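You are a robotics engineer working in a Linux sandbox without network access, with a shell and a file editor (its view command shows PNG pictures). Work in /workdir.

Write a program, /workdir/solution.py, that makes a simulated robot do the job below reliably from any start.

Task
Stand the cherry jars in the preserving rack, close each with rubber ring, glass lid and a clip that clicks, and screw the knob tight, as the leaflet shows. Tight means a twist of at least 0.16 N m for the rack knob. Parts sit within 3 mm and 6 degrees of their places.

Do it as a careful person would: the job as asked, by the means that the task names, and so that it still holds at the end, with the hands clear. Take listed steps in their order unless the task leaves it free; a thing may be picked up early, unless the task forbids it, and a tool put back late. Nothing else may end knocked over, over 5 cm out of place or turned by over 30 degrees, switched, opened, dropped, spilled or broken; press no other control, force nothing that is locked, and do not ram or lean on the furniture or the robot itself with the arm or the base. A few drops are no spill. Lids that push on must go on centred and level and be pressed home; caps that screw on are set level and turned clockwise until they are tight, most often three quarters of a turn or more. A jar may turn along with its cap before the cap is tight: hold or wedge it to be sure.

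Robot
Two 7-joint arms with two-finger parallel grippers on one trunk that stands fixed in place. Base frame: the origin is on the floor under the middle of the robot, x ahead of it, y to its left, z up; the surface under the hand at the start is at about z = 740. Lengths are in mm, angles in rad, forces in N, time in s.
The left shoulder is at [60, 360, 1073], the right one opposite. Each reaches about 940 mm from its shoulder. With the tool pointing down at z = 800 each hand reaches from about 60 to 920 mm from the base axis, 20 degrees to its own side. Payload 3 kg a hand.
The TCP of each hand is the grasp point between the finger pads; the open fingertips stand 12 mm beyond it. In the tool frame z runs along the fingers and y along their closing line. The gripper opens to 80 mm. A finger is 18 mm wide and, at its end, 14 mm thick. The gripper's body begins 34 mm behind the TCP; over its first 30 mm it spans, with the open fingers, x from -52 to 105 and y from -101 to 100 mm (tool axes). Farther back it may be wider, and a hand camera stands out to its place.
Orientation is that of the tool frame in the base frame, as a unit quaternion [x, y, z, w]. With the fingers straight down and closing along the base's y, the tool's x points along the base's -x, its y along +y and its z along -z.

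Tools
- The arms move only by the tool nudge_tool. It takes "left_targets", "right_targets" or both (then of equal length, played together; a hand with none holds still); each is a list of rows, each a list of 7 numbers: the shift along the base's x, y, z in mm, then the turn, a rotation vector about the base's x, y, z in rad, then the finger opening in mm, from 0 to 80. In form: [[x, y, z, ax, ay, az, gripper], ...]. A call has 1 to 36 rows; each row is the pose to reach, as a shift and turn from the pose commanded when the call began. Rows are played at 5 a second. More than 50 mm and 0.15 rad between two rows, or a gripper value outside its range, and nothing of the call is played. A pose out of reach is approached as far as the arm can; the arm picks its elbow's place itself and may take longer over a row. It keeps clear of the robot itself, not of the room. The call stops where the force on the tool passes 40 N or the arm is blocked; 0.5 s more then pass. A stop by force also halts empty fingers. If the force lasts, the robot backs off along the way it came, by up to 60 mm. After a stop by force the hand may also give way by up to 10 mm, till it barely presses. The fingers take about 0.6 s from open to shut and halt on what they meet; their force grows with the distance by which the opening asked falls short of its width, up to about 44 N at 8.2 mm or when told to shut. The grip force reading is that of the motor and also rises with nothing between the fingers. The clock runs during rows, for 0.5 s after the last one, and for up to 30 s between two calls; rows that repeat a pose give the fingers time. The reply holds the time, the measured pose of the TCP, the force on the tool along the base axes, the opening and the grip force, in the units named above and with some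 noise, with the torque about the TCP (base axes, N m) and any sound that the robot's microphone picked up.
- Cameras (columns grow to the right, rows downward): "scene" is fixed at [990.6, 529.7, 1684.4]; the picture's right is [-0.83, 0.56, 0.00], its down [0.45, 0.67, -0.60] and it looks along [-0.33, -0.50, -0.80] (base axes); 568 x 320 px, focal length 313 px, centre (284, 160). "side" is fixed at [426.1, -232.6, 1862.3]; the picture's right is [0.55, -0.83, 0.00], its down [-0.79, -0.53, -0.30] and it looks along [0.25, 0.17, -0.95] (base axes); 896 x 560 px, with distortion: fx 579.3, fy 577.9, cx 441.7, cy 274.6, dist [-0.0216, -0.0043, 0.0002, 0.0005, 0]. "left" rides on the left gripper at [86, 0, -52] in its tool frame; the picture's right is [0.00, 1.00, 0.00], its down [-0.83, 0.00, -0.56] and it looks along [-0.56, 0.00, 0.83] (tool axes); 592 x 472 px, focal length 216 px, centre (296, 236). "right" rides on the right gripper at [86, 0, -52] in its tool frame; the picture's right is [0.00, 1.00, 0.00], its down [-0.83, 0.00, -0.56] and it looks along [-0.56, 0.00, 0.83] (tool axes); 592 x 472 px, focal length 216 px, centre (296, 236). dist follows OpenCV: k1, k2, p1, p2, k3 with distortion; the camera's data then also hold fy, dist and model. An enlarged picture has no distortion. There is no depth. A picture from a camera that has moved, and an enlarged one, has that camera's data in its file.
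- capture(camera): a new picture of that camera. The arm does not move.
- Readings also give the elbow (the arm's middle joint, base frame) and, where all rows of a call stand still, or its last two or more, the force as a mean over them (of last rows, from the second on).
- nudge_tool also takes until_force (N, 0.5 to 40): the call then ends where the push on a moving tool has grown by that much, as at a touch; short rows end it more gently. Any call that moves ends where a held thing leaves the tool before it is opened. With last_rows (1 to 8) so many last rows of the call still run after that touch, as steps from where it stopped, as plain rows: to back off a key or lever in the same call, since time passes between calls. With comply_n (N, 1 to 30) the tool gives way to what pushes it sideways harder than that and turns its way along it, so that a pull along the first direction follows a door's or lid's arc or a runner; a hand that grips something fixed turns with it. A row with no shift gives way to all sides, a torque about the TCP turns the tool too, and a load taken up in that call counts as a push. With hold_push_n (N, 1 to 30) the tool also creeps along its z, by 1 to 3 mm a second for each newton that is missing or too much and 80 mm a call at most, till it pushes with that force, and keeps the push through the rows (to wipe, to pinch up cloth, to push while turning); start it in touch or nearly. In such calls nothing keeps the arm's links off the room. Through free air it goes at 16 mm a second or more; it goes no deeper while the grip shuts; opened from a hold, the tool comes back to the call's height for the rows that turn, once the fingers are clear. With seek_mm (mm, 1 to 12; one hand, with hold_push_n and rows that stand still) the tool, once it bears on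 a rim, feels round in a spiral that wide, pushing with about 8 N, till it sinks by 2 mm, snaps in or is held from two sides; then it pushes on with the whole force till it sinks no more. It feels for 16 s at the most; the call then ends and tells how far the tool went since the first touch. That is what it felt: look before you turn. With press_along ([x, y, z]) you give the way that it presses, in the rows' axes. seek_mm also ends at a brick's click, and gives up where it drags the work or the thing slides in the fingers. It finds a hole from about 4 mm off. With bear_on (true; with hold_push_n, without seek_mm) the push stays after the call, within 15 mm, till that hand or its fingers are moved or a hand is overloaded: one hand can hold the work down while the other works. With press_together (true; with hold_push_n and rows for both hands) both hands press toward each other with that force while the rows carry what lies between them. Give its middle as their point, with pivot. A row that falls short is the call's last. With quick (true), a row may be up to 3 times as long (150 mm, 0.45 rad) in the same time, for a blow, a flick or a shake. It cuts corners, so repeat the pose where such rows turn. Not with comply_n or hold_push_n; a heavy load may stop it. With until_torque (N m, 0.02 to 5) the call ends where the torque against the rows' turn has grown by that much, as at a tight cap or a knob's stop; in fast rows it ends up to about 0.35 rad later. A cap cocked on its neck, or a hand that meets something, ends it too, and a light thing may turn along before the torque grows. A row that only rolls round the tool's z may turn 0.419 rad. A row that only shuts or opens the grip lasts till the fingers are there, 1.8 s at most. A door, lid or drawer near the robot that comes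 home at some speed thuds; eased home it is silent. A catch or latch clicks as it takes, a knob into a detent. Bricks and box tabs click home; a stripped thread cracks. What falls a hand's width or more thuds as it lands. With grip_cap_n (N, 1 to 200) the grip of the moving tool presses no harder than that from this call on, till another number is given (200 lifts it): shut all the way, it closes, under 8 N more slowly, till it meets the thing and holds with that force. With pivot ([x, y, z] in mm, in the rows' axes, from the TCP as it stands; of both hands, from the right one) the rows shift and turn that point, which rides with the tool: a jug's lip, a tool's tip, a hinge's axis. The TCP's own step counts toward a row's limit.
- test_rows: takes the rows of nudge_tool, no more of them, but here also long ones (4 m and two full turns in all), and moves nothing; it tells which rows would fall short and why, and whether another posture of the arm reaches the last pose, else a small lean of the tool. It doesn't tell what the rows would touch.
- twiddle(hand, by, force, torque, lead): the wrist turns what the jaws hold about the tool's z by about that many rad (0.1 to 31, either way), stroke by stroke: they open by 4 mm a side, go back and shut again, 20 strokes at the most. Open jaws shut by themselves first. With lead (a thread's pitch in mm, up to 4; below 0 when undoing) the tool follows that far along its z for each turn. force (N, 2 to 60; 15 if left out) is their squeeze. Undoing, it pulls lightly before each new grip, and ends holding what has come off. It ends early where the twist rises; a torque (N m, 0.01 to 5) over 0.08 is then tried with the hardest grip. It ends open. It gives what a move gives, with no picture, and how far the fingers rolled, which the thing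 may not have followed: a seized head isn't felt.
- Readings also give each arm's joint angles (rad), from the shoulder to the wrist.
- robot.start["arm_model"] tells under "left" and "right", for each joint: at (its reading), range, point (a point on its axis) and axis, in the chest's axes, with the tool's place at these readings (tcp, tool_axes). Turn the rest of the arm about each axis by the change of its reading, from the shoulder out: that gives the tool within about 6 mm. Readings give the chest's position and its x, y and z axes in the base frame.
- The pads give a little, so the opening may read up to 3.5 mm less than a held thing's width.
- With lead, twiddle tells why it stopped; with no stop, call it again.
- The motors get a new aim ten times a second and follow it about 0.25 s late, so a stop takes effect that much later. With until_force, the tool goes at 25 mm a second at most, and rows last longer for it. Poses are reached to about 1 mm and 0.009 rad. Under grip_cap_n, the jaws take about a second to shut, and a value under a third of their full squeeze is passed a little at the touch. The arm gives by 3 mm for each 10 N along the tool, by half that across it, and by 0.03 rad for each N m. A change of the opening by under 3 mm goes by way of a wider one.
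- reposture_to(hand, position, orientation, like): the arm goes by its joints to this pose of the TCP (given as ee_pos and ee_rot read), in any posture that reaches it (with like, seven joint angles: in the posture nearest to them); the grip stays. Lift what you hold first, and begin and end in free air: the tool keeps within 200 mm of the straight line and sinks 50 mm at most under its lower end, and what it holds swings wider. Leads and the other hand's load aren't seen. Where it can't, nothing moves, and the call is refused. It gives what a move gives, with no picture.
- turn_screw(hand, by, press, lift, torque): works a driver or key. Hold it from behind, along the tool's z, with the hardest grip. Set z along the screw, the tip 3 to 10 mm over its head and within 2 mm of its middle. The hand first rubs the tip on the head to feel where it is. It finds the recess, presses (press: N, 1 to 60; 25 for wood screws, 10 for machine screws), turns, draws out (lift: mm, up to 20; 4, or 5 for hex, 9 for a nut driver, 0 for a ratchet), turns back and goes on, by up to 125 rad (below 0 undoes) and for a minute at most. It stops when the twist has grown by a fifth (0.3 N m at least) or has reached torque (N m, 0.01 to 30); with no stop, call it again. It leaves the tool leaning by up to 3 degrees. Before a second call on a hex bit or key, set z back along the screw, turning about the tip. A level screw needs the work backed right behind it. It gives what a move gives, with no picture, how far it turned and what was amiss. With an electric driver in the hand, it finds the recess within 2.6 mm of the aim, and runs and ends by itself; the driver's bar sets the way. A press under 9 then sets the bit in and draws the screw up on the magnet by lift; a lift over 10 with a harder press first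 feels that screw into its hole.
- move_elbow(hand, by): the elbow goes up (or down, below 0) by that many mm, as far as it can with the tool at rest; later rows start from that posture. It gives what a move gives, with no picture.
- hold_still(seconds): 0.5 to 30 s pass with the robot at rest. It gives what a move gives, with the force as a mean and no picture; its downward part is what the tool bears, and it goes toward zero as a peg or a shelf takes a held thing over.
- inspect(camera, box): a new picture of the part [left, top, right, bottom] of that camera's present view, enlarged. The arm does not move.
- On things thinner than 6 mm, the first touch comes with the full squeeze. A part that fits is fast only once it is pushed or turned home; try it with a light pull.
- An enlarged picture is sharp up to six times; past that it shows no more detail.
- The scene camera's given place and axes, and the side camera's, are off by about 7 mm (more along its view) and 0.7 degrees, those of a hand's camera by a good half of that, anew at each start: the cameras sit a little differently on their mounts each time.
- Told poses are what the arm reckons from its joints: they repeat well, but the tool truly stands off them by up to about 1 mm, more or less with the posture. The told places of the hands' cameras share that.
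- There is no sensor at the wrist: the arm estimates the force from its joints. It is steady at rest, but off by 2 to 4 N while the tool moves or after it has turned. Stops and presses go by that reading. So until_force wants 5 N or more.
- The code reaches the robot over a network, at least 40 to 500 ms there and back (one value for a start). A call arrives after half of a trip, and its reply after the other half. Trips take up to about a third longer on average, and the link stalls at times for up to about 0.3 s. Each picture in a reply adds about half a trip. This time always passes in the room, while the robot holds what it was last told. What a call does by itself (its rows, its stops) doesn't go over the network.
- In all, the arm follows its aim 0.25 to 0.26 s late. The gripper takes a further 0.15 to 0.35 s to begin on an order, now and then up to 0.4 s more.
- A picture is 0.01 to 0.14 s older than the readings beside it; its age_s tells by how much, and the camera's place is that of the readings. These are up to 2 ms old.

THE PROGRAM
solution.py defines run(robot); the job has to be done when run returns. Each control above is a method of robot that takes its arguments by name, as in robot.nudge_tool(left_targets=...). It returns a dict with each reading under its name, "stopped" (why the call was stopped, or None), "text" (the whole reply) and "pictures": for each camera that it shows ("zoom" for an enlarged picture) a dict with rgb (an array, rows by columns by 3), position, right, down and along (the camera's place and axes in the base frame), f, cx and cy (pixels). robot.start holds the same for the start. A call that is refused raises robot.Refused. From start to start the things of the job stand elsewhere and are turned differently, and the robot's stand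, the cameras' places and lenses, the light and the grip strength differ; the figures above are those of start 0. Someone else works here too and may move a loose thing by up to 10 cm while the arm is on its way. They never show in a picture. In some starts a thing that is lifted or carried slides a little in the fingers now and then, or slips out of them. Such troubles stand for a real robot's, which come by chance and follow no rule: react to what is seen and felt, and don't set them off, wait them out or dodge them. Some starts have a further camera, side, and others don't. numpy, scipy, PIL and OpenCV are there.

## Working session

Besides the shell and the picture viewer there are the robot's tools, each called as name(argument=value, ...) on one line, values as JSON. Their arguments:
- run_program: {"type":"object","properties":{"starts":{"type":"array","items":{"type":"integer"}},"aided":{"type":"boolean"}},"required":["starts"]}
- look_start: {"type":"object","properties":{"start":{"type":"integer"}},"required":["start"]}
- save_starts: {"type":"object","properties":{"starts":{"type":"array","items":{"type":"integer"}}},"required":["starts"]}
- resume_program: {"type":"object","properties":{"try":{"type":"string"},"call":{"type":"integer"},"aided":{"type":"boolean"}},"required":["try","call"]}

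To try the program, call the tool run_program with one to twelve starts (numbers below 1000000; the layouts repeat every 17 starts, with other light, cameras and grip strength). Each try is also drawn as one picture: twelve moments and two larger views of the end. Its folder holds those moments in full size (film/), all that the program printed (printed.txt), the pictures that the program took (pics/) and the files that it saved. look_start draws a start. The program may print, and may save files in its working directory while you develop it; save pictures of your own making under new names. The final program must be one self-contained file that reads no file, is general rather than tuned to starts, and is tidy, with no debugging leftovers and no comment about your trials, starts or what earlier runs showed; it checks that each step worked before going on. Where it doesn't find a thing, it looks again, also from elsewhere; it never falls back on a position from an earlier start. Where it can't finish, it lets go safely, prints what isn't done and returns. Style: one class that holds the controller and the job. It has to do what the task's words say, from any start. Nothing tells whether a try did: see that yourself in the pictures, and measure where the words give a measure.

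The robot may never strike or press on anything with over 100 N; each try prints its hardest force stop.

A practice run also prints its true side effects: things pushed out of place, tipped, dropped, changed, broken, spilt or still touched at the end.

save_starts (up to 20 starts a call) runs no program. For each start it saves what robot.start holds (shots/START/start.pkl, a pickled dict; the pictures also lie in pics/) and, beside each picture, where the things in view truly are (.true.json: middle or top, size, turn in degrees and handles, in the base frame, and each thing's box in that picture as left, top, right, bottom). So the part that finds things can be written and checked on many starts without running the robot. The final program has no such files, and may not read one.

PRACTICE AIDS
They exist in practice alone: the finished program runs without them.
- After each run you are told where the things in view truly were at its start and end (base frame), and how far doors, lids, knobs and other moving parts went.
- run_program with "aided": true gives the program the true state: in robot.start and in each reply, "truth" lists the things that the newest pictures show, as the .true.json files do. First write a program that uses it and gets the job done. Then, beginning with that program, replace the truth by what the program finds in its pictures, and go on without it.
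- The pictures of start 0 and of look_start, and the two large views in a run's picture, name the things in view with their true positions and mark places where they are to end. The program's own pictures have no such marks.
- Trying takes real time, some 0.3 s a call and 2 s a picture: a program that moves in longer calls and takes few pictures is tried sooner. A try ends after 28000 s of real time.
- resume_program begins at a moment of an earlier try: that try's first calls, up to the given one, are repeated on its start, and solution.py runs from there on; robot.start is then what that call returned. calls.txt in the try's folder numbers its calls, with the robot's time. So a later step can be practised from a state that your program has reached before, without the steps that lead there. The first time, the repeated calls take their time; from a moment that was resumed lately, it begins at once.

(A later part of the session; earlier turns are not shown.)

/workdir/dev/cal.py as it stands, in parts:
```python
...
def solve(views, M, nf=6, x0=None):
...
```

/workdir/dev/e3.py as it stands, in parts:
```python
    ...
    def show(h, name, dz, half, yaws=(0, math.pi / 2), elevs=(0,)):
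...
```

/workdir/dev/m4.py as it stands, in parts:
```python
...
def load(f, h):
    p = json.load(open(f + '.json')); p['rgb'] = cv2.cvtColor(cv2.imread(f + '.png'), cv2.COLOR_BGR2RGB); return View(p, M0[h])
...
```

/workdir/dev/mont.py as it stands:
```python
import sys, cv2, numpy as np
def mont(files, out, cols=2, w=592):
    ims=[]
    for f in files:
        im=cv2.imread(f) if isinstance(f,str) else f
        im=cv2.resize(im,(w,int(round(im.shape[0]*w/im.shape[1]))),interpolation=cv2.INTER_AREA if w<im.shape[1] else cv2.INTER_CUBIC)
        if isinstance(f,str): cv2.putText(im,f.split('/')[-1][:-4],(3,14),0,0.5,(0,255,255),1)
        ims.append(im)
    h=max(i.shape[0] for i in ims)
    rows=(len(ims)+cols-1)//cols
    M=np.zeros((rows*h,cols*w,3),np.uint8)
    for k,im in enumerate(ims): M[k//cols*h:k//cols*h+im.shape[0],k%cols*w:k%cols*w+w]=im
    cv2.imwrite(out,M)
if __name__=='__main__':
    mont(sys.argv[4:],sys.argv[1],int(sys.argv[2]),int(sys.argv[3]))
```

View /tmp/a.png

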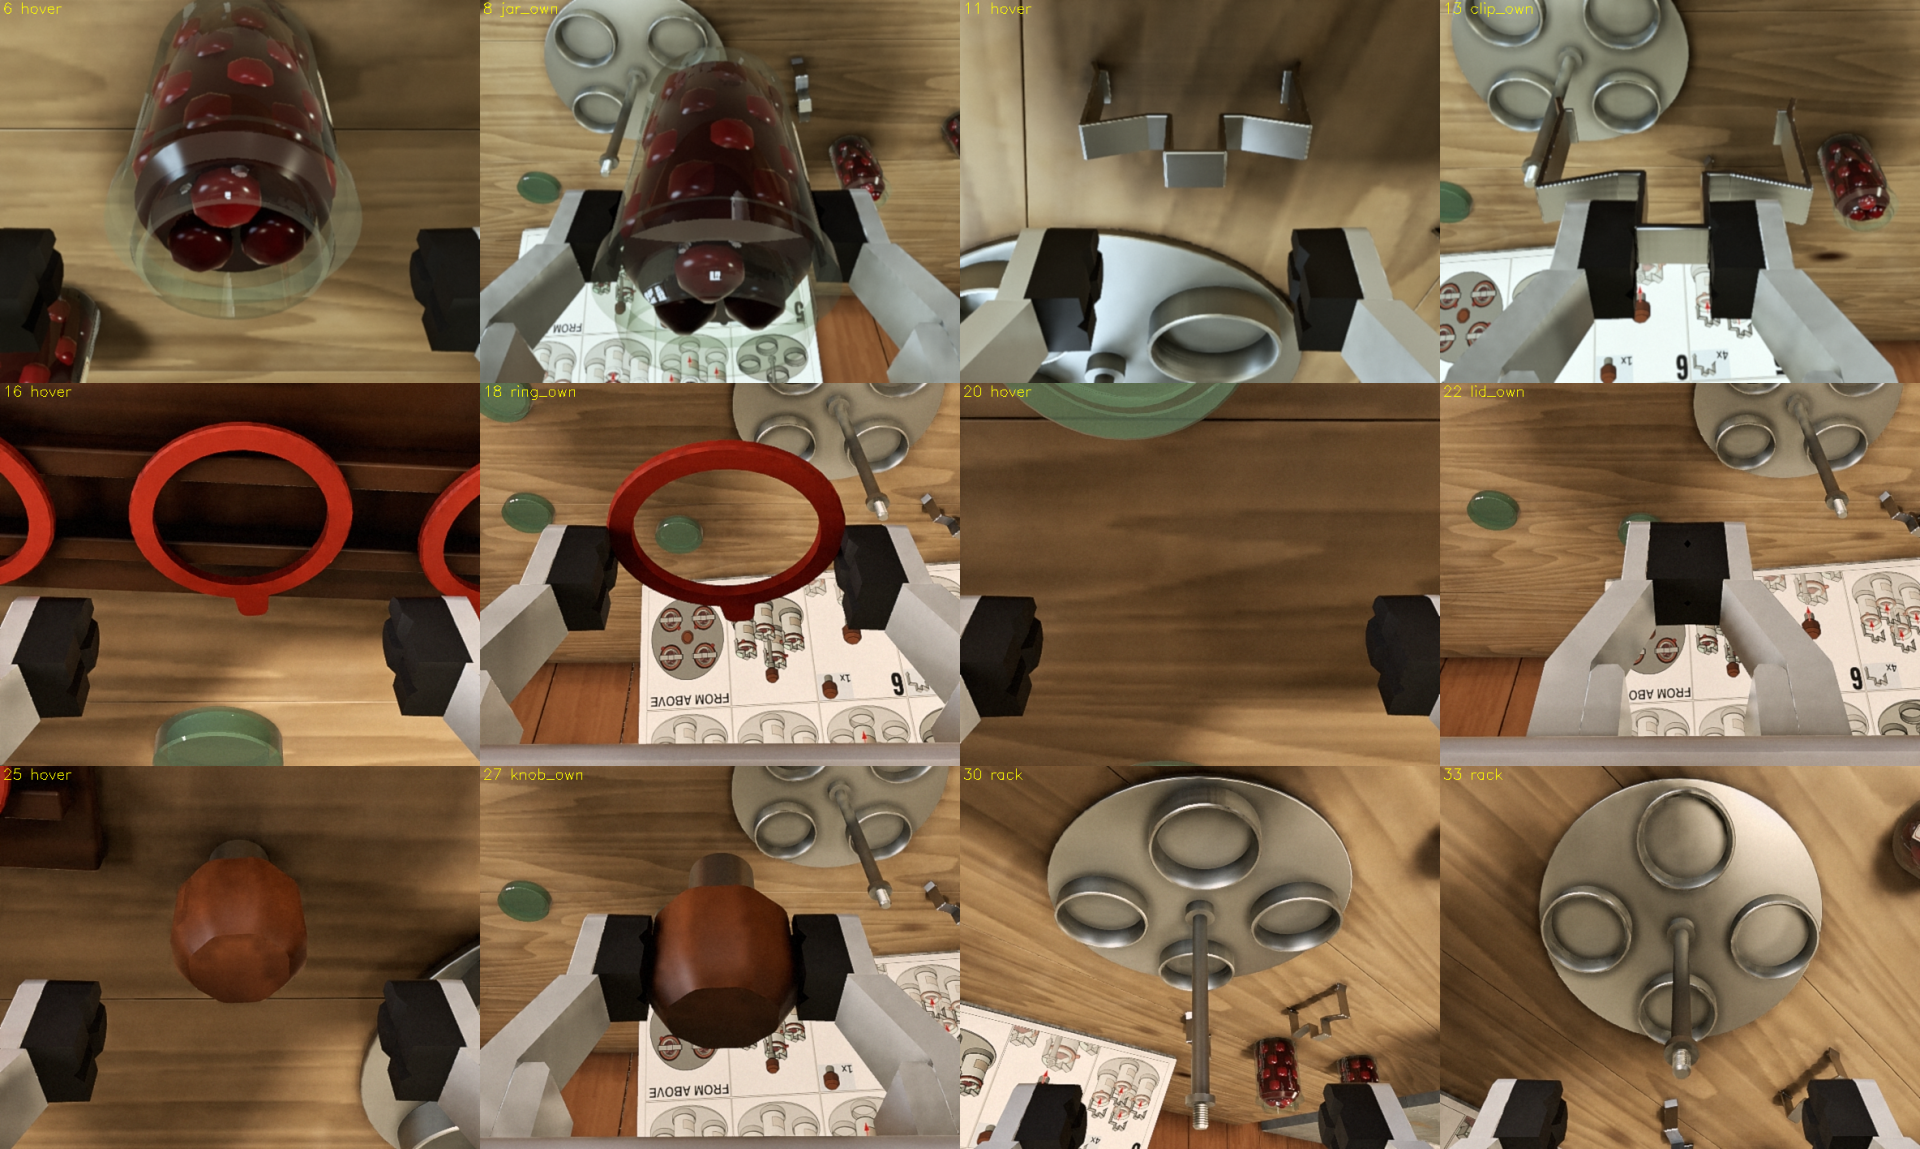

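View /tmp/b.png

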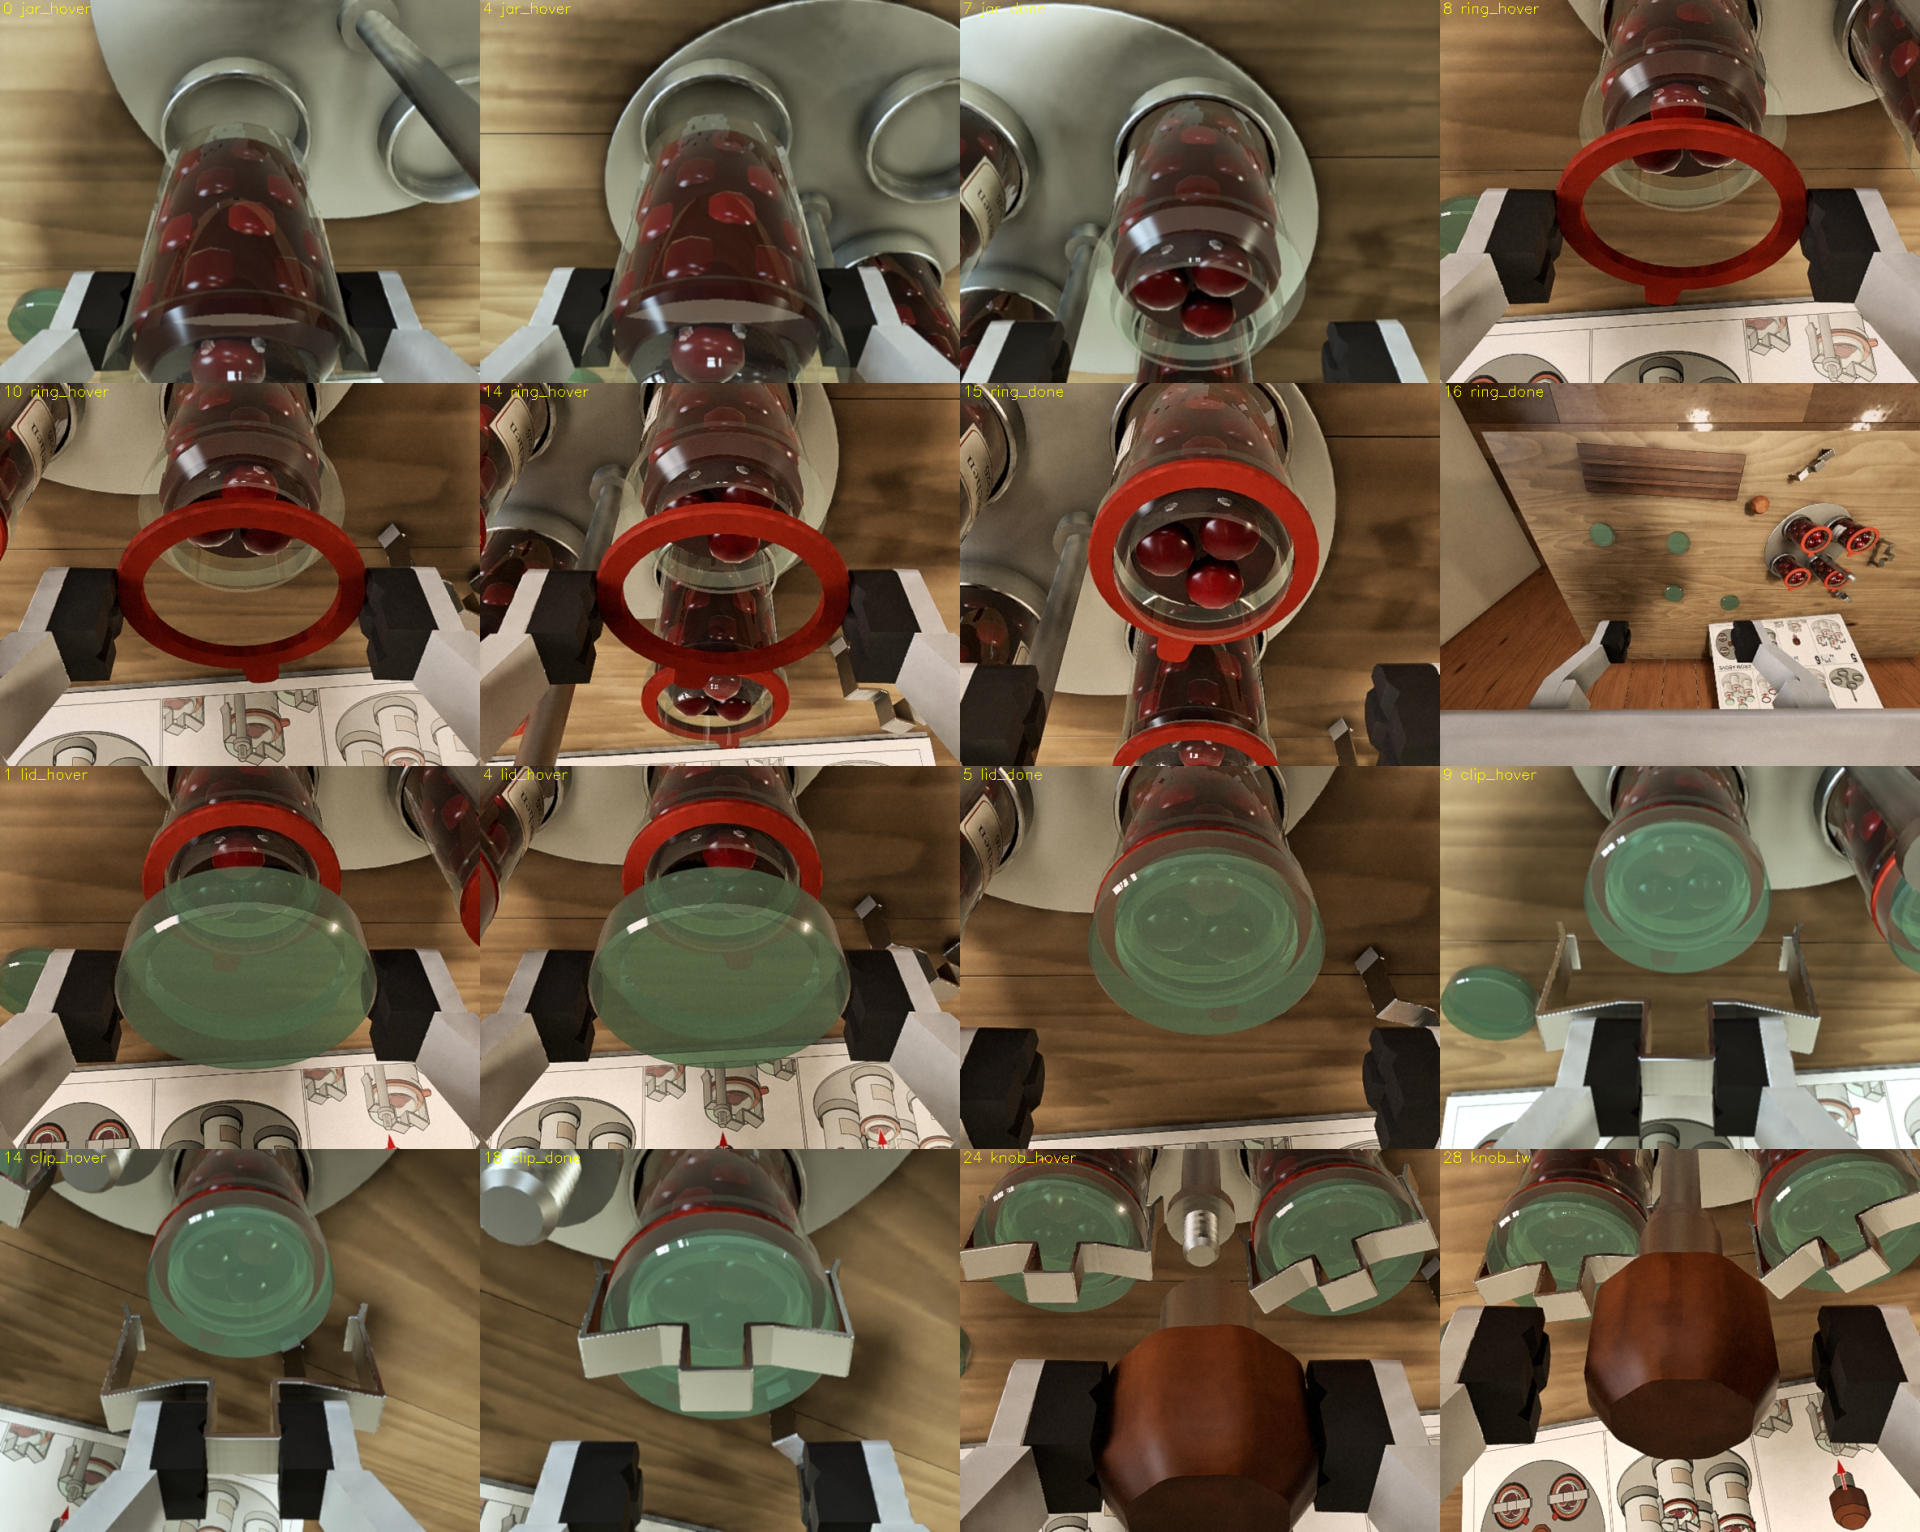

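```bash
cd /workdir; ls runs/002_start0/pics runs/003_start0/pics | head -70; python3 - <<'E'
import pickle,cv2,numpy as np
p=pickle.load(open('runs/005_start0/pics.pkl','rb'))[18]
a=cv2.cvtColor(p['rgb'],cv2.COLOR_RGB2BGR)[250:380,190:320]
p=pickle.load(open('runs/009_start3/pics.pkl','rb'))[11]
p=pickle.load(open('runs/009_start2/pics.pkl','rb'))[11]
b=cv2.cvtColor(p['rgb'],cv2.COLOR_RGB2BGR)[80:280,420:592]
cv2.imwrite('/tmp/a.png',np.hstack([cv2.resize(a,(700,700),interpolation=cv2.INTER_CUBIC),cv2.resize(b,(600,700),interpolation=cv2.INTER_CUBIC)]))
E
```

```text
runs/002_start0/pics:
000_left.json
000_left.png
000_right.json
000_right.png
000_scene.json
000_scene.png
000_side.json
000_side.png
001_zoom.json
001_zoom.png
002_zoom.json
002_zoom.png
003_zoom.json
003_zoom.png
004_zoom.json
004_zoom.png
005_zoom.json
005_zoom.png
006_zoom.json
006_zoom.png
007_zoom.json
007_zoom.png
008_zoom.json
008_zoom.png
009_zoom.json
009_zoom.png
010_zoom.json
010_zoom.png

runs/003_start0/pics:
000_left.json
000_left.png
000_right.json
000_right.png
000_scene.json
000_scene.png
000_side.json
000_side.png
003_right.json
003_right.png
004_zoom.json
004_zoom.png
005_zoom.json
005_zoom.png
008_zoom.json
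008_zoom.png
010_zoom.json
010_zoom.png
011_zoom.json
011_zoom.png
015_zoom.json
015_zoom.png
017_zoom.json
017_zoom.png
020_zoom.json
020_zoom.png
024_zoom.json
024_zoom.png
026_zoom.json
026_zoom.png
030_zoom.json
030_zoom.png
```

View /tmp/a.png

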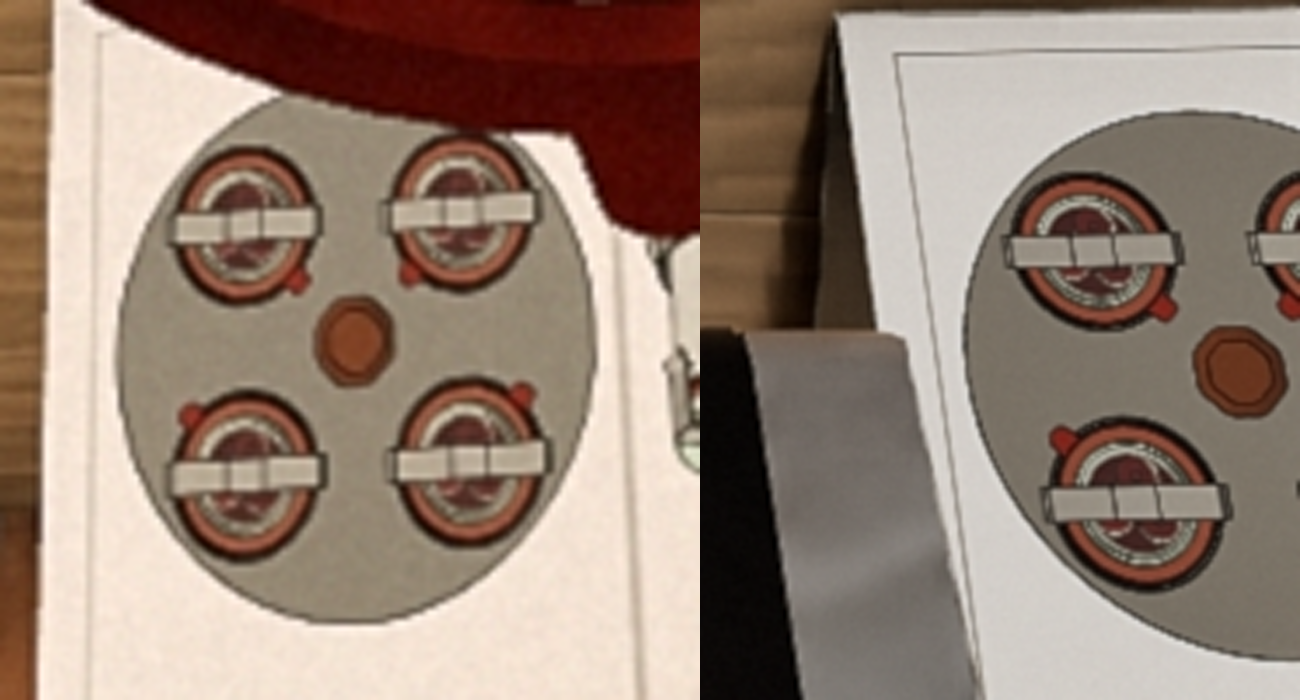

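```bash
mkdir -p /workdir/dev/src; cd /workdir/dev; cat > v0.py <<'E'
import itertools, math
from types import SimpleNamespace as Record
import cv2
import numpy as np
from scipy.ndimage import gaussian_filter1d
from scipy.spatial.transform import Rotation as Rot

TABLE = 740.0
UP = np.array([0.0, 0.0, 1.0])

def line(a, b, step=0.7):
    a, b = np.array(a, float), np.array(b, float)
    length = np.linalg.norm(b - a)
    t = np.linspace(0, 1, max(3, int(length / step)))[:, None]
    return np.hstack([a + t * (b - a), np.tile((b - a) / length, (len(t), 1))])

def project(view, points):
    q = (np.asarray(points) - view.pos) @ view.axes
    return view.centre + view.f * q[..., :2] / np.maximum(q[..., 2:], 1.0)

def sample(image, uv, outside=0.0):
    flat = np.clip(uv, -9e3, 9e3).reshape(-1, uv.shape[-2], 2).astype(np.float32)
    out = np.concatenate([cv2.remap(image, flat[i:i + 30000], None, cv2.INTER_LINEAR, borderValue=outside) for i in range(0, len(flat), 30000)])
    return out.reshape(uv.shape[:-1] + image.shape[2:])

def make_view(p, shift=np.zeros(3), turn=np.zeros(3)):
    axes = Rot.from_matrix(np.array([p['right'], p['down'], p['along']]).T).as_matrix()
    return Record(rgb=p['rgb'], f=p['f'], centre=np.array([p['cx'], p['cy']]) - 0.5, pos=np.array(p['position']) + axes @ shift, axes=axes @ Rot.from_rotvec(turn).as_matrix())
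E
cat > t1.py <<'E'
from v0 import *
import pickle, json, sys, time
from mont import mont
np.set_printoptions(suppress=True, precision=2, linewidth=220)
# look at how well the told camera place agrees between pictures, in the tool frame
for s in (1,2,3):
    pics=pickle.load(open(f'/workdir/runs/009_start{s}/pics.pkl','rb'))
    for p in pics[:16:2]+pics[3:4]:
        R=Rot.from_quat(p['q']); print(s,p['tag'],p['hand'],R.inv().apply(np.array(p['position'])-p['ee']),R.inv().apply(np.array([p['right'],p['along']])).ravel()*1000,p['f'],p['cx'],p['cy'],p['q'],p['along'])
E
python3 t1.py
```

```text
1 wide left [ 86.79   0.4  -51.67] [  -0.83 1000.      1.56 -563.17   -1.7   826.32] 216.4 296.0 236.0 [0.0, 0.995, 0.0, -0.102] [ 0.38 -0.   -0.92]
1 f80 left [ 86.79   0.3  -51.67] [  -0.81 1000.      1.47 -562.99   -1.6   826.46] 457.5 296.0 34.1 [0.0, 0.995, 0.0, -0.102] [ 0.38 -0.   -0.92]
1 wide left [ 86.83   0.68 -51.91] [  -0.39 1000.      0.95 -562.36   -0.94  826.91] 216.4 296.0 236.0 [0.0, 0.995, -0.001, -0.099] [ 0.39 -0.   -0.92]
1 wide left [ 86.9    0.58 -51.43] [  -2.17 1000.      1.19 -562.68   -2.31  826.61] 216.4 296.0 236.0 [-0.001, 0.995, 0.001, -0.098] [ 0.39  0.   -0.92]
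1 wide right [ 86.69   0.22 -52.2 ] [  -0.75 1000.      1.67 -562.9    -1.86  826.48] 216.4 296.0 236.0 [0.0, 0.995, 0.001, -0.102] [ 0.38 -0.   -0.92]
1 f80 right [ 86.69   0.32 -52.2 ] [  -0.77 1000.      1.77 -562.72   -1.96  826.62] 457.5 296.0 34.1 [0.0, 0.995, 0.001, -0.102] [ 0.38 -0.   -0.92]
1 wide right [ 86.36  -0.4  -52.06] [  -0.59 1000.     -0.12 -562.74   -0.2   826.72] 216.4 296.0 236.0 [0.0, 0.995, 0.0, -0.102] [ 0.38 -0.   -0.92]
1 wide right [ 86.32  -0.22 -52.06] [  -0.45 1000.     -0.28 -562.25    0.06  827.  ] 216.4 296.0 236.0 [0.0, 0.995, -0.001, -0.098] [ 0.39 -0.   -0.92]
1 f12 left [ 86.69   0.4  -51.69] [  -0.89 1000.      1.35 -562.99   -1.6   826.46] 911.9 296.0 -118.0 [0.0, 0.995, 0.0, -0.102] [ 0.38 -0.   -0.92]
2 wide left [ 86.94  -0.52 -51.63] [  -0.93 1000.      1.13 -561.44   -1.51  827.57] 216.4 296.0 236.0 [-0.001, 0.995, 0.001, -0.098] [ 0.39  0.   -0.92]
2 f80 left [ 87.04  -0.52 -51.61] [  -1.01 1000.      1.01 -561.52   -1.41  827.45] 457.5 296.0 34.1 [-0.001, 0.995, 0.001, -0.098] [ 0.39  0.   -0.92]
2 wide left [ 87.1    0.12 -51.86] [  -0.33 1000.01   -0.35 -562.87    0.16  826.56] 216.4 296.0 236.0 [-0.001, 0.995, -0.002, -0.101] [ 0.39 -0.   -0.92]
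2 wide left [ 86.39  -0.42 -51.39] [  -0.35 1000.01    0.13 -562.62   -0.3   826.81] 216.4 296.0 236.0 [0.002, 0.995, 0.0, -0.101] [ 0.39 -0.   -0.92]
2 wide right [ 86.63  -0.06 -52.1 ] [  -1.19 1000.     -1.15 -562.7     0.2   826.71] 216.4 296.0 236.0 [-0.001, 0.995, -0.001, -0.098] [ 0.39 -0.   -0.92]
2 f80 right [ 86.75  -0.16 -52.18] [  -1.3  1000.     -1.07 -562.7     0.1   826.71] 457.5 296.0 34.1 [-0.001, 0.995, -0.001, -0.098] [ 0.39 -0.   -0.92]
2 wide right [ 86.88  -0.06 -51.8 ] [  -0.73 1000.     -1.36 -563.42    0.7   826.24] 216.4 296.0 236.0 [-0.001, 0.995, -0.001, -0.101] [ 0.39 -0.   -0.92]
2 wide right [ 86.37  -0.34 -51.95] [  -0.83 1000.      0.14 -562.11   -0.65  826.98] 216.4 296.0 236.0 [-0.001, 0.995, 0.0, -0.1] [ 0.39  0.   -0.92]
2 f12 left [ 86.94  -0.52 -51.63] [  -0.91 1000.      1.03 -561.52   -1.41  827.45] 911.9 296.0 -118.0 [-0.001, 0.995, 0.001, -0.098] [ 0.39  0.   -0.92]
3 wide left [ 85.77  -0.04 -51.67] [   0.61 1000.      1.05 -563.89   -0.55  825.87] 216.4 296.0 236.0 [-0.001, 0.995, 0.0, -0.102] [ 0.38  0.   -0.92]
3 f80 left [ 85.89   0.06 -51.75] [   0.69 1000.      1.17 -564.16   -0.55  825.71] 457.5 296.0 34.1 [-0.001, 0.995, 0.0, -0.102] [ 0.38  0.   -0.92]
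3 wide left [ 86.34  -0.02 -51.96] [   0.7  1000.      3.1  -563.89   -2.11  825.87] 216.4 296.0 236.0 [-0.001, 0.995, 0.001, -0.102] [ 0.38  0.   -0.92]
3 wide left [ 85.45  -0.24 -51.82] [   2.34 1000.      0.48 -563.33    0.87  826.28] 216.4 296.0 236.0 [0.002, 0.995, -0.001, -0.098] [ 0.39 -0.   -0.92]
3 wide right [ 86.42  -0.3  -51.85] [   0.77 1000.     -0.25 -562.99    0.6   826.46] 216.4 296.0 236.0 [0.0, 0.995, 0.0, -0.102] [ 0.38  0.   -0.92]
3 f80 right [ 86.44  -0.4  -51.94] [   0.75 1000.     -0.15 -563.07    0.6   826.34] 457.5 296.0 34.1 [0.0, 0.995, 0.0, -0.102] [ 0.38  0.   -0.92]
3 wide right [ 87.04  -0.84 -51.76] [  -0.21 1000.     -1.45 -564.27    1.11  825.56] 216.4 296.0 236.0 [0.0, 0.995, -0.002, -0.097] [ 0.39 -0.   -0.92]
3 wide right [ 86.05  -0.44 -52.07] [   0.95 1000.     -0.22 -562.09    0.7   827.06] 216.4 296.0 236.0 [0.001, 0.995, 0.001, -0.099] [ 0.39  0.   -0.92]
3 f12 left [ 85.39  -0.34 -52.  ] [   0.71 1000.      1.07 -562.52   -0.45  826.83] 911.9 296.0 -118.0 [-0.001, 0.995, 0.0, -0.101] [ 0.38  0.   -0.92]
```

```bash
cd /workdir/dev; cat > v1.py <<'E'
import itertools
import math
from types import SimpleNamespace as Record

import cv2
import numpy as np
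from scipy.ndimage import gaussian_filter1d
from scipy.spatial.transform import Rotation as Rot

TABLE = 740.0


# ---------------------------------------------------------------- poses

def pose(position=(0, 0, 0), turn=(0, 0, 0)):
    """A 4 x 4 pose from a position and a rotation vector."""
    matrix = np.eye(4)
    matrix[:3, :3] = Rot.from_rotvec(turn).as_matrix()
    matrix[:3, 3] = position
    return matrix


def upright(x, y, z, yaw=0.0):
    return pose((x, y, z), (0, 0, yaw))


def moved(matrix, points):
    return np.asarray(points, float) @ matrix[:3, :3].T + matrix[:3, 3]


def turn_of(matrix):
    return Rot.from_matrix(matrix[:3, :3]).as_rotvec()


def yaw_of(matrix):
    return math.atan2(matrix[1, 0], matrix[0, 0])


inverse = np.linalg.inv


# ---------------------------------------------------------------- pictures

def project(view, points):
    seen = moved(inverse(view.camera), points)
    return view.centre + view.f * seen[..., :2] / np.maximum(seen[..., 2:], 1.0)


def sample(image, pixels):
    return cv2.remap(image, np.clip(pixels, -9e3, 9e3).astype(np.float32), None, cv2.INTER_LINEAR)


def contrast(view, grey=1.0):
    """Brightness and two colour channels in which the grain and shade of the table don't show."""
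    r, g, b = cv2.split(view.rgb.astype(np.float32))
    light = (r + g + b) / 3
    level = cv2.GaussianBlur(light, (0, 0), 12) + 30
    red, blue = np.exp(view.wood)
    return np.dstack([grey * light, 2 * (r - red * g), 2 * (b - blue * g)]).astype(np.float32) / level[..., None]


def line(a, b):
    """Edge points from a to b, each with its direction."""
    a, b = np.array(a, float), np.array(b, float)
    length = np.linalg.norm(b - a)
    t = np.linspace(0, 1, max(3, round(length)))[:, None]
    return np.hstack([a + t * (b - a), np.tile((b - a) / length, (len(t), 1))])


def edge_pixels(view, edges, place, pivot):
    """Where the edge points show, their normals there, and how a change of the pose shifts them."""
    points = edges[:, :3]
    pixels = project(view, moved(place, points))
    along = project(view, moved(place, points + 0.1 * edges[:, 3:6])) - pixels
    normals = along[:, ::-1] * [-1, 1] / np.maximum(np.linalg.norm(along, axis=1, keepdims=True), 1e-9)
    steps = [0.1 * axis for axis in np.eye(3)] + [0.001 * np.cross(axis, points - pivot) for axis in np.eye(3)]
    slopes = np.stack([project(view, moved(place, points + step)) - pixels for step in steps], -1)
    return pixels, normals, slopes / np.repeat([0.1, 0.001], 3)


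def changed(place, change, pivot):
    return place @ pose(pivot + change[:3], change[3:]) @ pose(-pivot)


def scan(view, edges, place, pivot, reach):
    """The change of the pose within reach that lays the most edge points on edges, and the grid's step."""
    edges = edges[::len(edges) // 250 + 1]
    pixels, normals, slopes = edge_pixels(view, edges, place, pivot)
    speed = np.sqrt((slopes ** 2).sum(1).mean(0))
    grain = 2.0
    while np.prod(2 * np.ceil(reach * speed / grain) + 1) > 20000:
        grain *= 1.2
    counts = np.ceil(reach * speed / grain).astype(int)
    grid = np.stack(np.meshgrid(*[np.linspace(-r, r, 2 * n + 1) for r, n in zip(reach, counts)]), -1).reshape(-1, 6)
    smooth = cv2.GaussianBlur(view.contrast, (0, 0), 1.3)
    gx, gy = (cv2.Sobel(smooth, -1, dx, 1 - dx, scale=1 / 8) for dx in (1, 0))
    sector = np.round(np.arctan2(normals[:, 1], normals[:, 0]) * 12 / np.pi).astype(int) % 12
    score = np.zeros(len(grid))
    for k in np.unique(sector):
        c, s = math.cos(k * np.pi / 12), math.sin(k * np.pi / 12)
        across, along = (np.sqrt(((a * gx + b * gy) ** 2).sum(2)) for a, b in ((c, s), (-s, c)))
        strength = np.maximum(across - 1.5 * along, 0)
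        strength = strength / (strength + 0.03) * view.clear
        width = 2 * int(grain / 2) + 1
        strength = cv2.GaussianBlur(cv2.dilate(strength, np.ones((width, width))), (0, 0), grain / 3)
        at = pixels[sector == k] + np.einsum('nij,gj->gni', slopes[sector == k], grid, optimize=True)
        score += sample(strength, at).sum(1)
    return grid[score.argmax()], grain, reach / np.maximum(counts, 1)


def fit(views, outline, place, spread, pivot=(0, 0, 0)):
    """The pose, near place, at which an outline matches the pictures, and the share of it that does."""
    spread, pivot = np.array(spread, float), np.array(pivot, float)
    edges_in = lambda view, at: outline(moved(inverse(at), view.camera[:3, 3]), view)
    change, reach, grain = np.zeros(6), spread, np.inf
    for _ in range(3):
        if grain > 4:
            at = changed(place, change, pivot)
            step, grain, reach = scan(views[0], edges_in(views[0], at), at, pivot, reach)
            change, reach = change + step, np.minimum(1.5 * reach, spread)
    offsets = np.arange(-12, 12.1, 0.5)
    for width in (5, 3, 2, 1.5, 1.2):
        at = changed(place, change, pivot)
        rows, gaps, weights = [], [], []
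        for view in views:
            pixels, normals, slopes = edge_pixels(view, edges_in(view, at), at, pivot)
            seen = sample(view.clear, pixels[None])[0] > 0.99
            if not seen.any():
                continue
            pixels, normals, slopes = pixels[seen], normals[seen], slopes[seen]
            across = pixels[:, None] + offsets[:, None] * normals[:, None]
            profile = sum(sample(view.contrast, across + k * normals[:, None, ::-1] * [-1, 1]) for k in (-2, -1, 0, 1, 2)) / 5
            slope = 2 * np.linalg.norm(gaussian_filter1d(profile, 2.0, axis=1, order=1), axis=2)
            before, here, after = slope[:, :-2], slope[:, 1:-1], slope[:, 2:]
            merit = (here > before) * (here >= after) * here / (here + 0.03) / (1 + (offsets[1:-1] / width) ** 2)
            best = np.arange(len(merit)), merit.argmax(1)
            bend = np.maximum(2 * here[best] - before[best] - after[best], 1e-6)
            gap = offsets[1:-1][best[1]] + 0.25 * np.clip((after[best] - before[best]) / bend, -1, 1)
            rows.append(np.einsum('ni,nij->nj', normals, slopes))
            gaps.append(gap)
            weights.append(merit[best] / (1 + (gap / width) ** 2))
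        if not rows:
            return place, 0.0
        rows, gaps, weights = map(np.concatenate, (rows, gaps, weights))
        prior = 20 / np.maximum(spread, 1e-6) ** 2
        change = change + np.linalg.solve(rows.T @ (rows * weights[:, None]) + np.diag(prior), rows.T @ (weights * gaps) - prior * change)
    return changed(place, change, pivot), float(weights.mean())


def finger_outline(eye, view):
    parts = []
    for side in (-1, 1):
        y = lambda depth: side * (view.opening / 2 + depth)
        parts += [line((8.56, y(9.63), 8), (8.56, y(9.63), -3.8)), line((7, y(3), 12), (7, y(12.6), 12)),
                  line((-8.56, y(2.5), -4.84), (-8.56, y(8.1), -4.84)), line((8.56, y(14.65), 7), (8.56, y(14.65), -3.8))]
    return np.vstack(parts)
E
cat > tv.py <<'E'
import pickle, json, sys, time, cv2, numpy as np
from mont import mont
np.set_printoptions(suppress=True, precision=2, linewidth=220)
from v1 import *
MOUNT=np.eye(4); MOUNT[:3,:3]=Rot.from_matrix(np.array([[0, 1, 0], [-0.8264, 0, -0.5631], [-0.5631, 0, 0.8264]]).T).as_matrix(); MOUNT[:3,3]=[86.5,0,-51.8]
def told(p):
    m=np.eye(4); m[:3,:3]=Rot.from_matrix(np.array([p['right'],p['down'],p['along']]).T).as_matrix(); m[:3,3]=p['position']; return m
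def mk(p, mount=MOUNT, wood=(0.2,-0.3), local=False):
    tool=np.eye(4) if local else told(p)@inverse(MOUNT)
    v=Record(rgb=p['rgb'],f=p['f'],centre=np.array([p['cx'],p['cy']])-0.5,tool=tool,camera=tool@mount,wood=np.array(wood),opening=p.get('w'))
    v.clear=np.zeros(v.rgb.shape[:2],np.float32); v.clear[4:-4,4:-4]=1
    v.contrast=contrast(v); return v
def draw(v,outline,place,im=None,col=(0,255,0)):
    im=cv2.cvtColor(v.rgb,cv2.COLOR_RGB2BGR) if im is None else im
    e=outline(moved(inverse(place),v.camera[:3,3]),v)
    for u in project(v,moved(place,e[:,:3])):
        if abs(u).max()<5000: cv2.circle(im,(int(round(u[0])),int(round(u[1]))),1,col,-1)
    return im
def label(im,t): cv2.putText(im,t,(3,18),0,0.65,(0,255,255),2); return im
E
cat > t1.py <<'E'
from tv import *
ims=[]; out={}
for s in (1,2,3,5,6,8,9,10,13,14,15,16):
    pics=pickle.load(open(f'/workdir/runs/009_start{s}/pics.pkl','rb'))
    for h,i in (('left',2),('right',10)):
        vs=[mk(pics[i],local=True),mk(pics[i+1],local=True)]
        vs[0].opening=80; vs[1].opening=12
        t=time.time()
        P,q=fit(vs,finger_outline,np.eye(4),[14,14,14,0,0,0])
        P,q2=fit(vs,finger_outline,P,[1,1,1,.01,.01,.01])
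        m=inverse(MOUNT)@inverse(P)@MOUNT
        print(s,h,m[:3,3],turn_of(m)*1000,round(q,2),round(q2,2),round(time.time()-t,1))
        out[s,h]=inverse(P)@MOUNT
        ims+=[label(draw(v,finger_outline,P),f'{s} {h}') for v in vs]
pickle.dump(out,open('mounts.pkl','wb'))
mont(ims,'/tmp/a.png',8,240)
E
python3 t1.py
```

```text
1 left [-0.43 -3.8  -4.27] [-0.37  2.67 -7.9 ] 0.42 0.46 0.2
1 right [ 1.11 -2.29 -4.83] [-0.13 -1.05  1.29] 0.53 0.5 0.2
2 left [-3.7   1.97  5.75] [-0.11  4.52  0.78] 0.62 0.71 0.2
2 right [ 0.92 -1.77 -0.82] [-0.22  3.28 -1.15] 0.58 0.55 0.2
3 left [ 1.32  1.33 -5.68] [ 0.25  2.26 -0.19] 0.57 0.6 0.1
3 right [ 0.43  4.21 -8.29] [0.19 3.07 0.03] 0.68 0.72 0.1
5 left [-1.18 -2.44  1.39] [-0.35  6.31  7.05] 0.43 0.58 0.2
5 right [ -5.27  -5.29 -12.72] [-0.05 -1.21 -5.58] 0.26 0.28 0.2
6 left [1.4  1.58 0.98] [ 0.11 -0.53 -0.66] 0.67 0.68 0.1
6 right [-0.18  1.77  1.3 ] [-0.09  1.03 -1.25] 0.57 0.56 0.1
8 left [-2.34 -5.37  6.26] [0.3  2.65 0.17] 0.55 0.5 0.1
8 right [ 0.09 -2.79 -8.72] [-0.38 -3.16 -3.06] 0.55 0.63 0.1
9 left [ 3.49  1.64 -9.76] [ 0.05 -2.11  1.1 ] 0.58 0.59 0.1
9 right [-0.92  1.07  0.24] [0.08 5.3  5.39] 0.45 0.62 0.2
10 left [-5.2  -1.85 -9.  ] [-0.01 -1.76 -3.27] 0.58 0.56 0.2
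10 right [-1.62 -1.94  0.57] [ 0.02  1.59 -5.32] 0.38 0.58 0.1
13 left [-1.54 -0.37 -4.65] [-0.09  3.18 -4.56] 0.58 0.58 0.2
13 right [-0.55  1.34 -0.66] [ 0.09 -1.13  7.05] 0.5 0.5 0.2
14 left [ 2.29 -6.4   3.23] [0.11 0.82 4.64] 0.44 0.56 0.2
14 right [-0.82 -0.2  -7.37] [ 0.22  0.24 -0.59] 0.55 0.53 0.1
15 left [ 3.04 -4.68 -4.79] [ 0.18  0.62 -4.33] 0.44 0.59 0.2
15 right [-0.4  -3.46 -4.46] [ 0.18 -0.64 -2.83] 0.58 0.66 0.1
16 left [-0.85 -0.68  0.26] [-0.03  1.03  1.31] 0.5 0.53 0.1
16 right [ 1.17 -0.07  0.72] [-0.31 -2.3   1.54] 0.49 0.54 0.2
```

View /tmp/a.png

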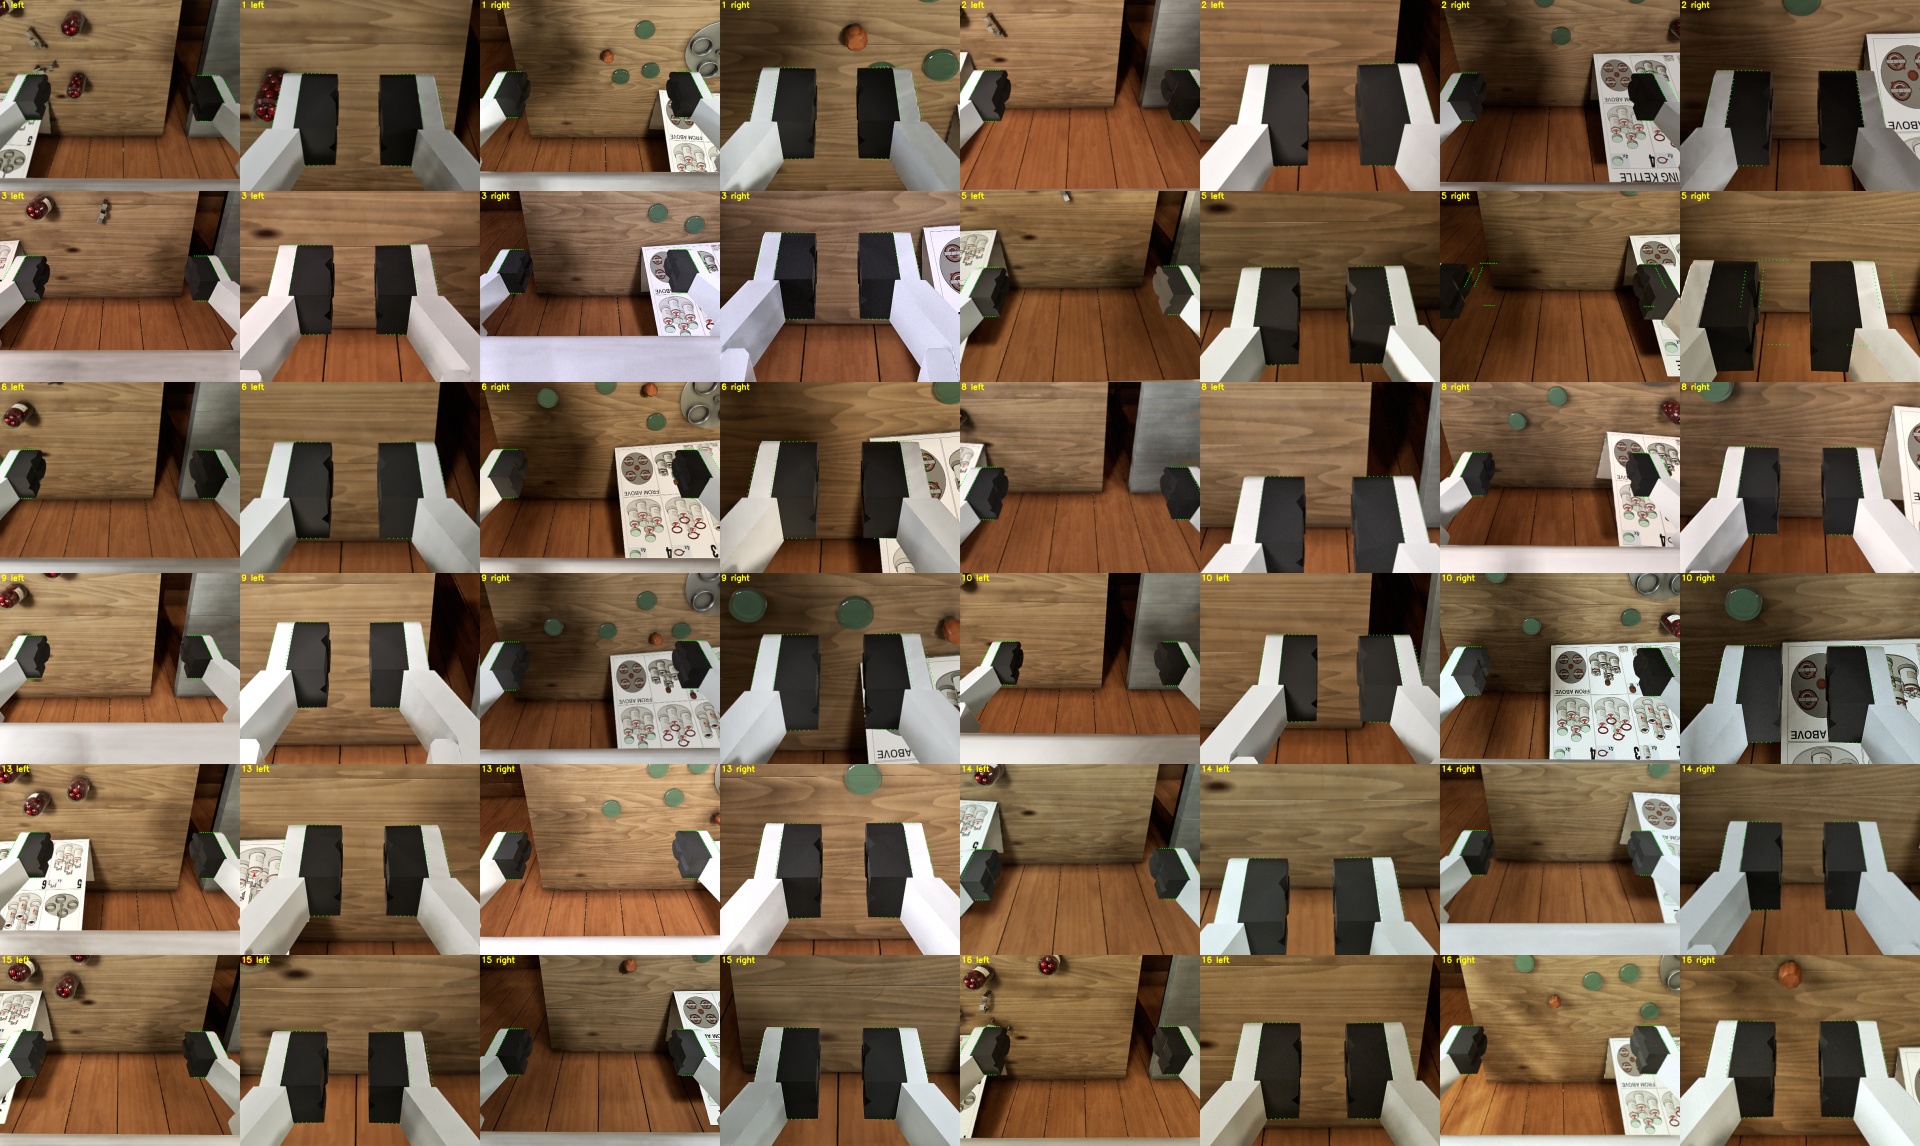

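```bash
cd /workdir/dev; python3 - <<'E'
s=open('v1.py').read()
a=s.index('def scan('); b=s.index('def fit(')
s=s[:a]+'''def scan(sights, reach):
    """The change of the pose within reach that lays the most edge points on edges, with the grid's steps."""
    speed = np.max([np.sqrt((slopes ** 2).sum(1).mean(0)) for _, _, _, slopes in sights], 0)
    grain = 2.0
    while np.prod(2 * np.ceil(reach * speed / grain) + 1) > 20000:
        grain *= 1.2
    counts = np.ceil(reach * speed / grain).astype(int)
    grid = np.stack(np.meshgrid(*[np.linspace(-r, r, 2 * n + 1) for r, n in zip(reach, counts)]), -1).reshape(-1, 6)
    score = np.zeros(len(grid))
    for view, pixels, normals, slopes in sights:
        smooth = cv2.GaussianBlur(view.contrast, (0, 0), 1.3)
        gx, gy = (cv2.Sobel(smooth, -1, dx, 1 - dx, scale=1 / 8) for dx in (1, 0))
        sector = np.round(np.arctan2(normals[:, 1], normals[:, 0]) * 12 / np.pi).astype(int) % 12
        for k in np.unique(sector):
            c, s = math.cos(k * np.pi / 12), math.sin(k * np.pi / 12)
            across, along = (np.sqrt(((a * gx + b * gy) ** 2).sum(2)) for a, b in ((c, s), (-s, c)))
            strength = np.maximum(across - 1.5 * along, 0)
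            strength = cv2.dilate(strength / (strength + 0.03) * view.clear, np.ones((2 * int(grain / 2) + 1,) * 2))
            at = pixels[sector == k] + np.einsum('nij,gj->gni', slopes[sector == k], grid, optimize=True)
            score += sample(cv2.GaussianBlur(strength, (0, 0), grain / 3), at).sum(1)
    return grid[score.argmax()], grain, reach / np.maximum(counts, 1)


'''+s[b:]
s=s.replace('''            step, grain, reach = scan(views[0], edges_in(views[0], at), at, pivot, reach)
''','''            thin = lambda edges: edges[::len(edges) // 300 + 1]
            step, grain, reach = scan([(view, *edge_pixels(view, thin(edges_in(view, at)), at, pivot)) for view in views], reach)
''')
open('v1.py','w').write(s)
E
python3 t1.py
```

```text
1 left [-0.35 -3.81 -4.33] [-0.27  2.07 -7.61] 0.34 0.47 0.3
1 right [ 0.32 -2.28 -4.87] [ 0.11  3.69 -1.28] 0.58 0.57 0.3
2 left [-3.7   1.97  5.75] [-0.11  4.52  0.78] 0.61 0.71 0.3
2 right [ 1.37 -1.76 -0.74] [-0.45  0.43  0.39] 0.6 0.6 0.3
3 left [ 1.45  1.35 -5.62] [0.2  1.68 0.15] 0.57 0.52 0.3
3 right [ 0.43  4.21 -8.29] [0.19 3.07 0.03] 0.68 0.72 0.4
5 left [-1.22 -2.39  1.51] [-0.38  6.37  7.24] 0.43 0.58 0.3
5 right [ 3.79  2.61 12.35] [-0.34 -1.67 -2.54] 0.6 0.68 0.3
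6 left [1.4  1.57 0.98] [ 0.11 -0.53 -0.66] 0.67 0.67 0.3
6 right [-0.16  1.77  1.29] [-0.08  0.88 -1.16] 0.5 0.56 0.3
8 left [-2.33 -5.41  6.08] [0.55 2.4  0.12] 0.49 0.51 0.3
8 right [ 0.09 -2.79 -8.72] [-0.38 -3.16 -3.06] 0.55 0.63 0.3
9 left [ 2.78  1.61 -9.8 ] [-0.01  2.2  -1.  ] 0.55 0.56 0.3
9 right [-0.81  1.04  0.23] [-0.08  4.61  5.86] 0.44 0.55 0.3
10 left [-5.22 -1.85 -8.99] [-0.05 -1.68 -3.38] 0.49 0.57 0.3
10 right [-1.6  -1.94  0.57] [-0.02  1.46 -5.26] 0.38 0.56 0.3
13 left [-1.52 -0.37 -4.65] [-0.07  3.07 -4.52] 0.53 0.57 0.3
13 right [-0.72  1.31 -0.84] [0.42 0.62 6.26] 0.34 0.48 0.3
14 left [ 2.32 -6.42  3.2 ] [0.1  0.58 4.76] 0.39 0.56 0.3
14 right [-0.82 -0.21 -7.39] [ 0.23  0.21 -0.56] 0.53 0.53 0.3
15 left [ 3.95 -4.66 -4.76] [ 0.2  -4.35 -1.69] 0.36 0.51 0.3
15 right [-0.4  -3.46 -4.47] [ 0.18 -0.63 -2.84] 0.59 0.66 0.3
16 left [-0.85 -0.68  0.25] [-0.02  1.05  1.3 ] 0.5 0.53 0.3
16 right [ 1.13 -0.09  0.68] [-0.3  -2.09  1.55] 0.47 0.52 0.3
```

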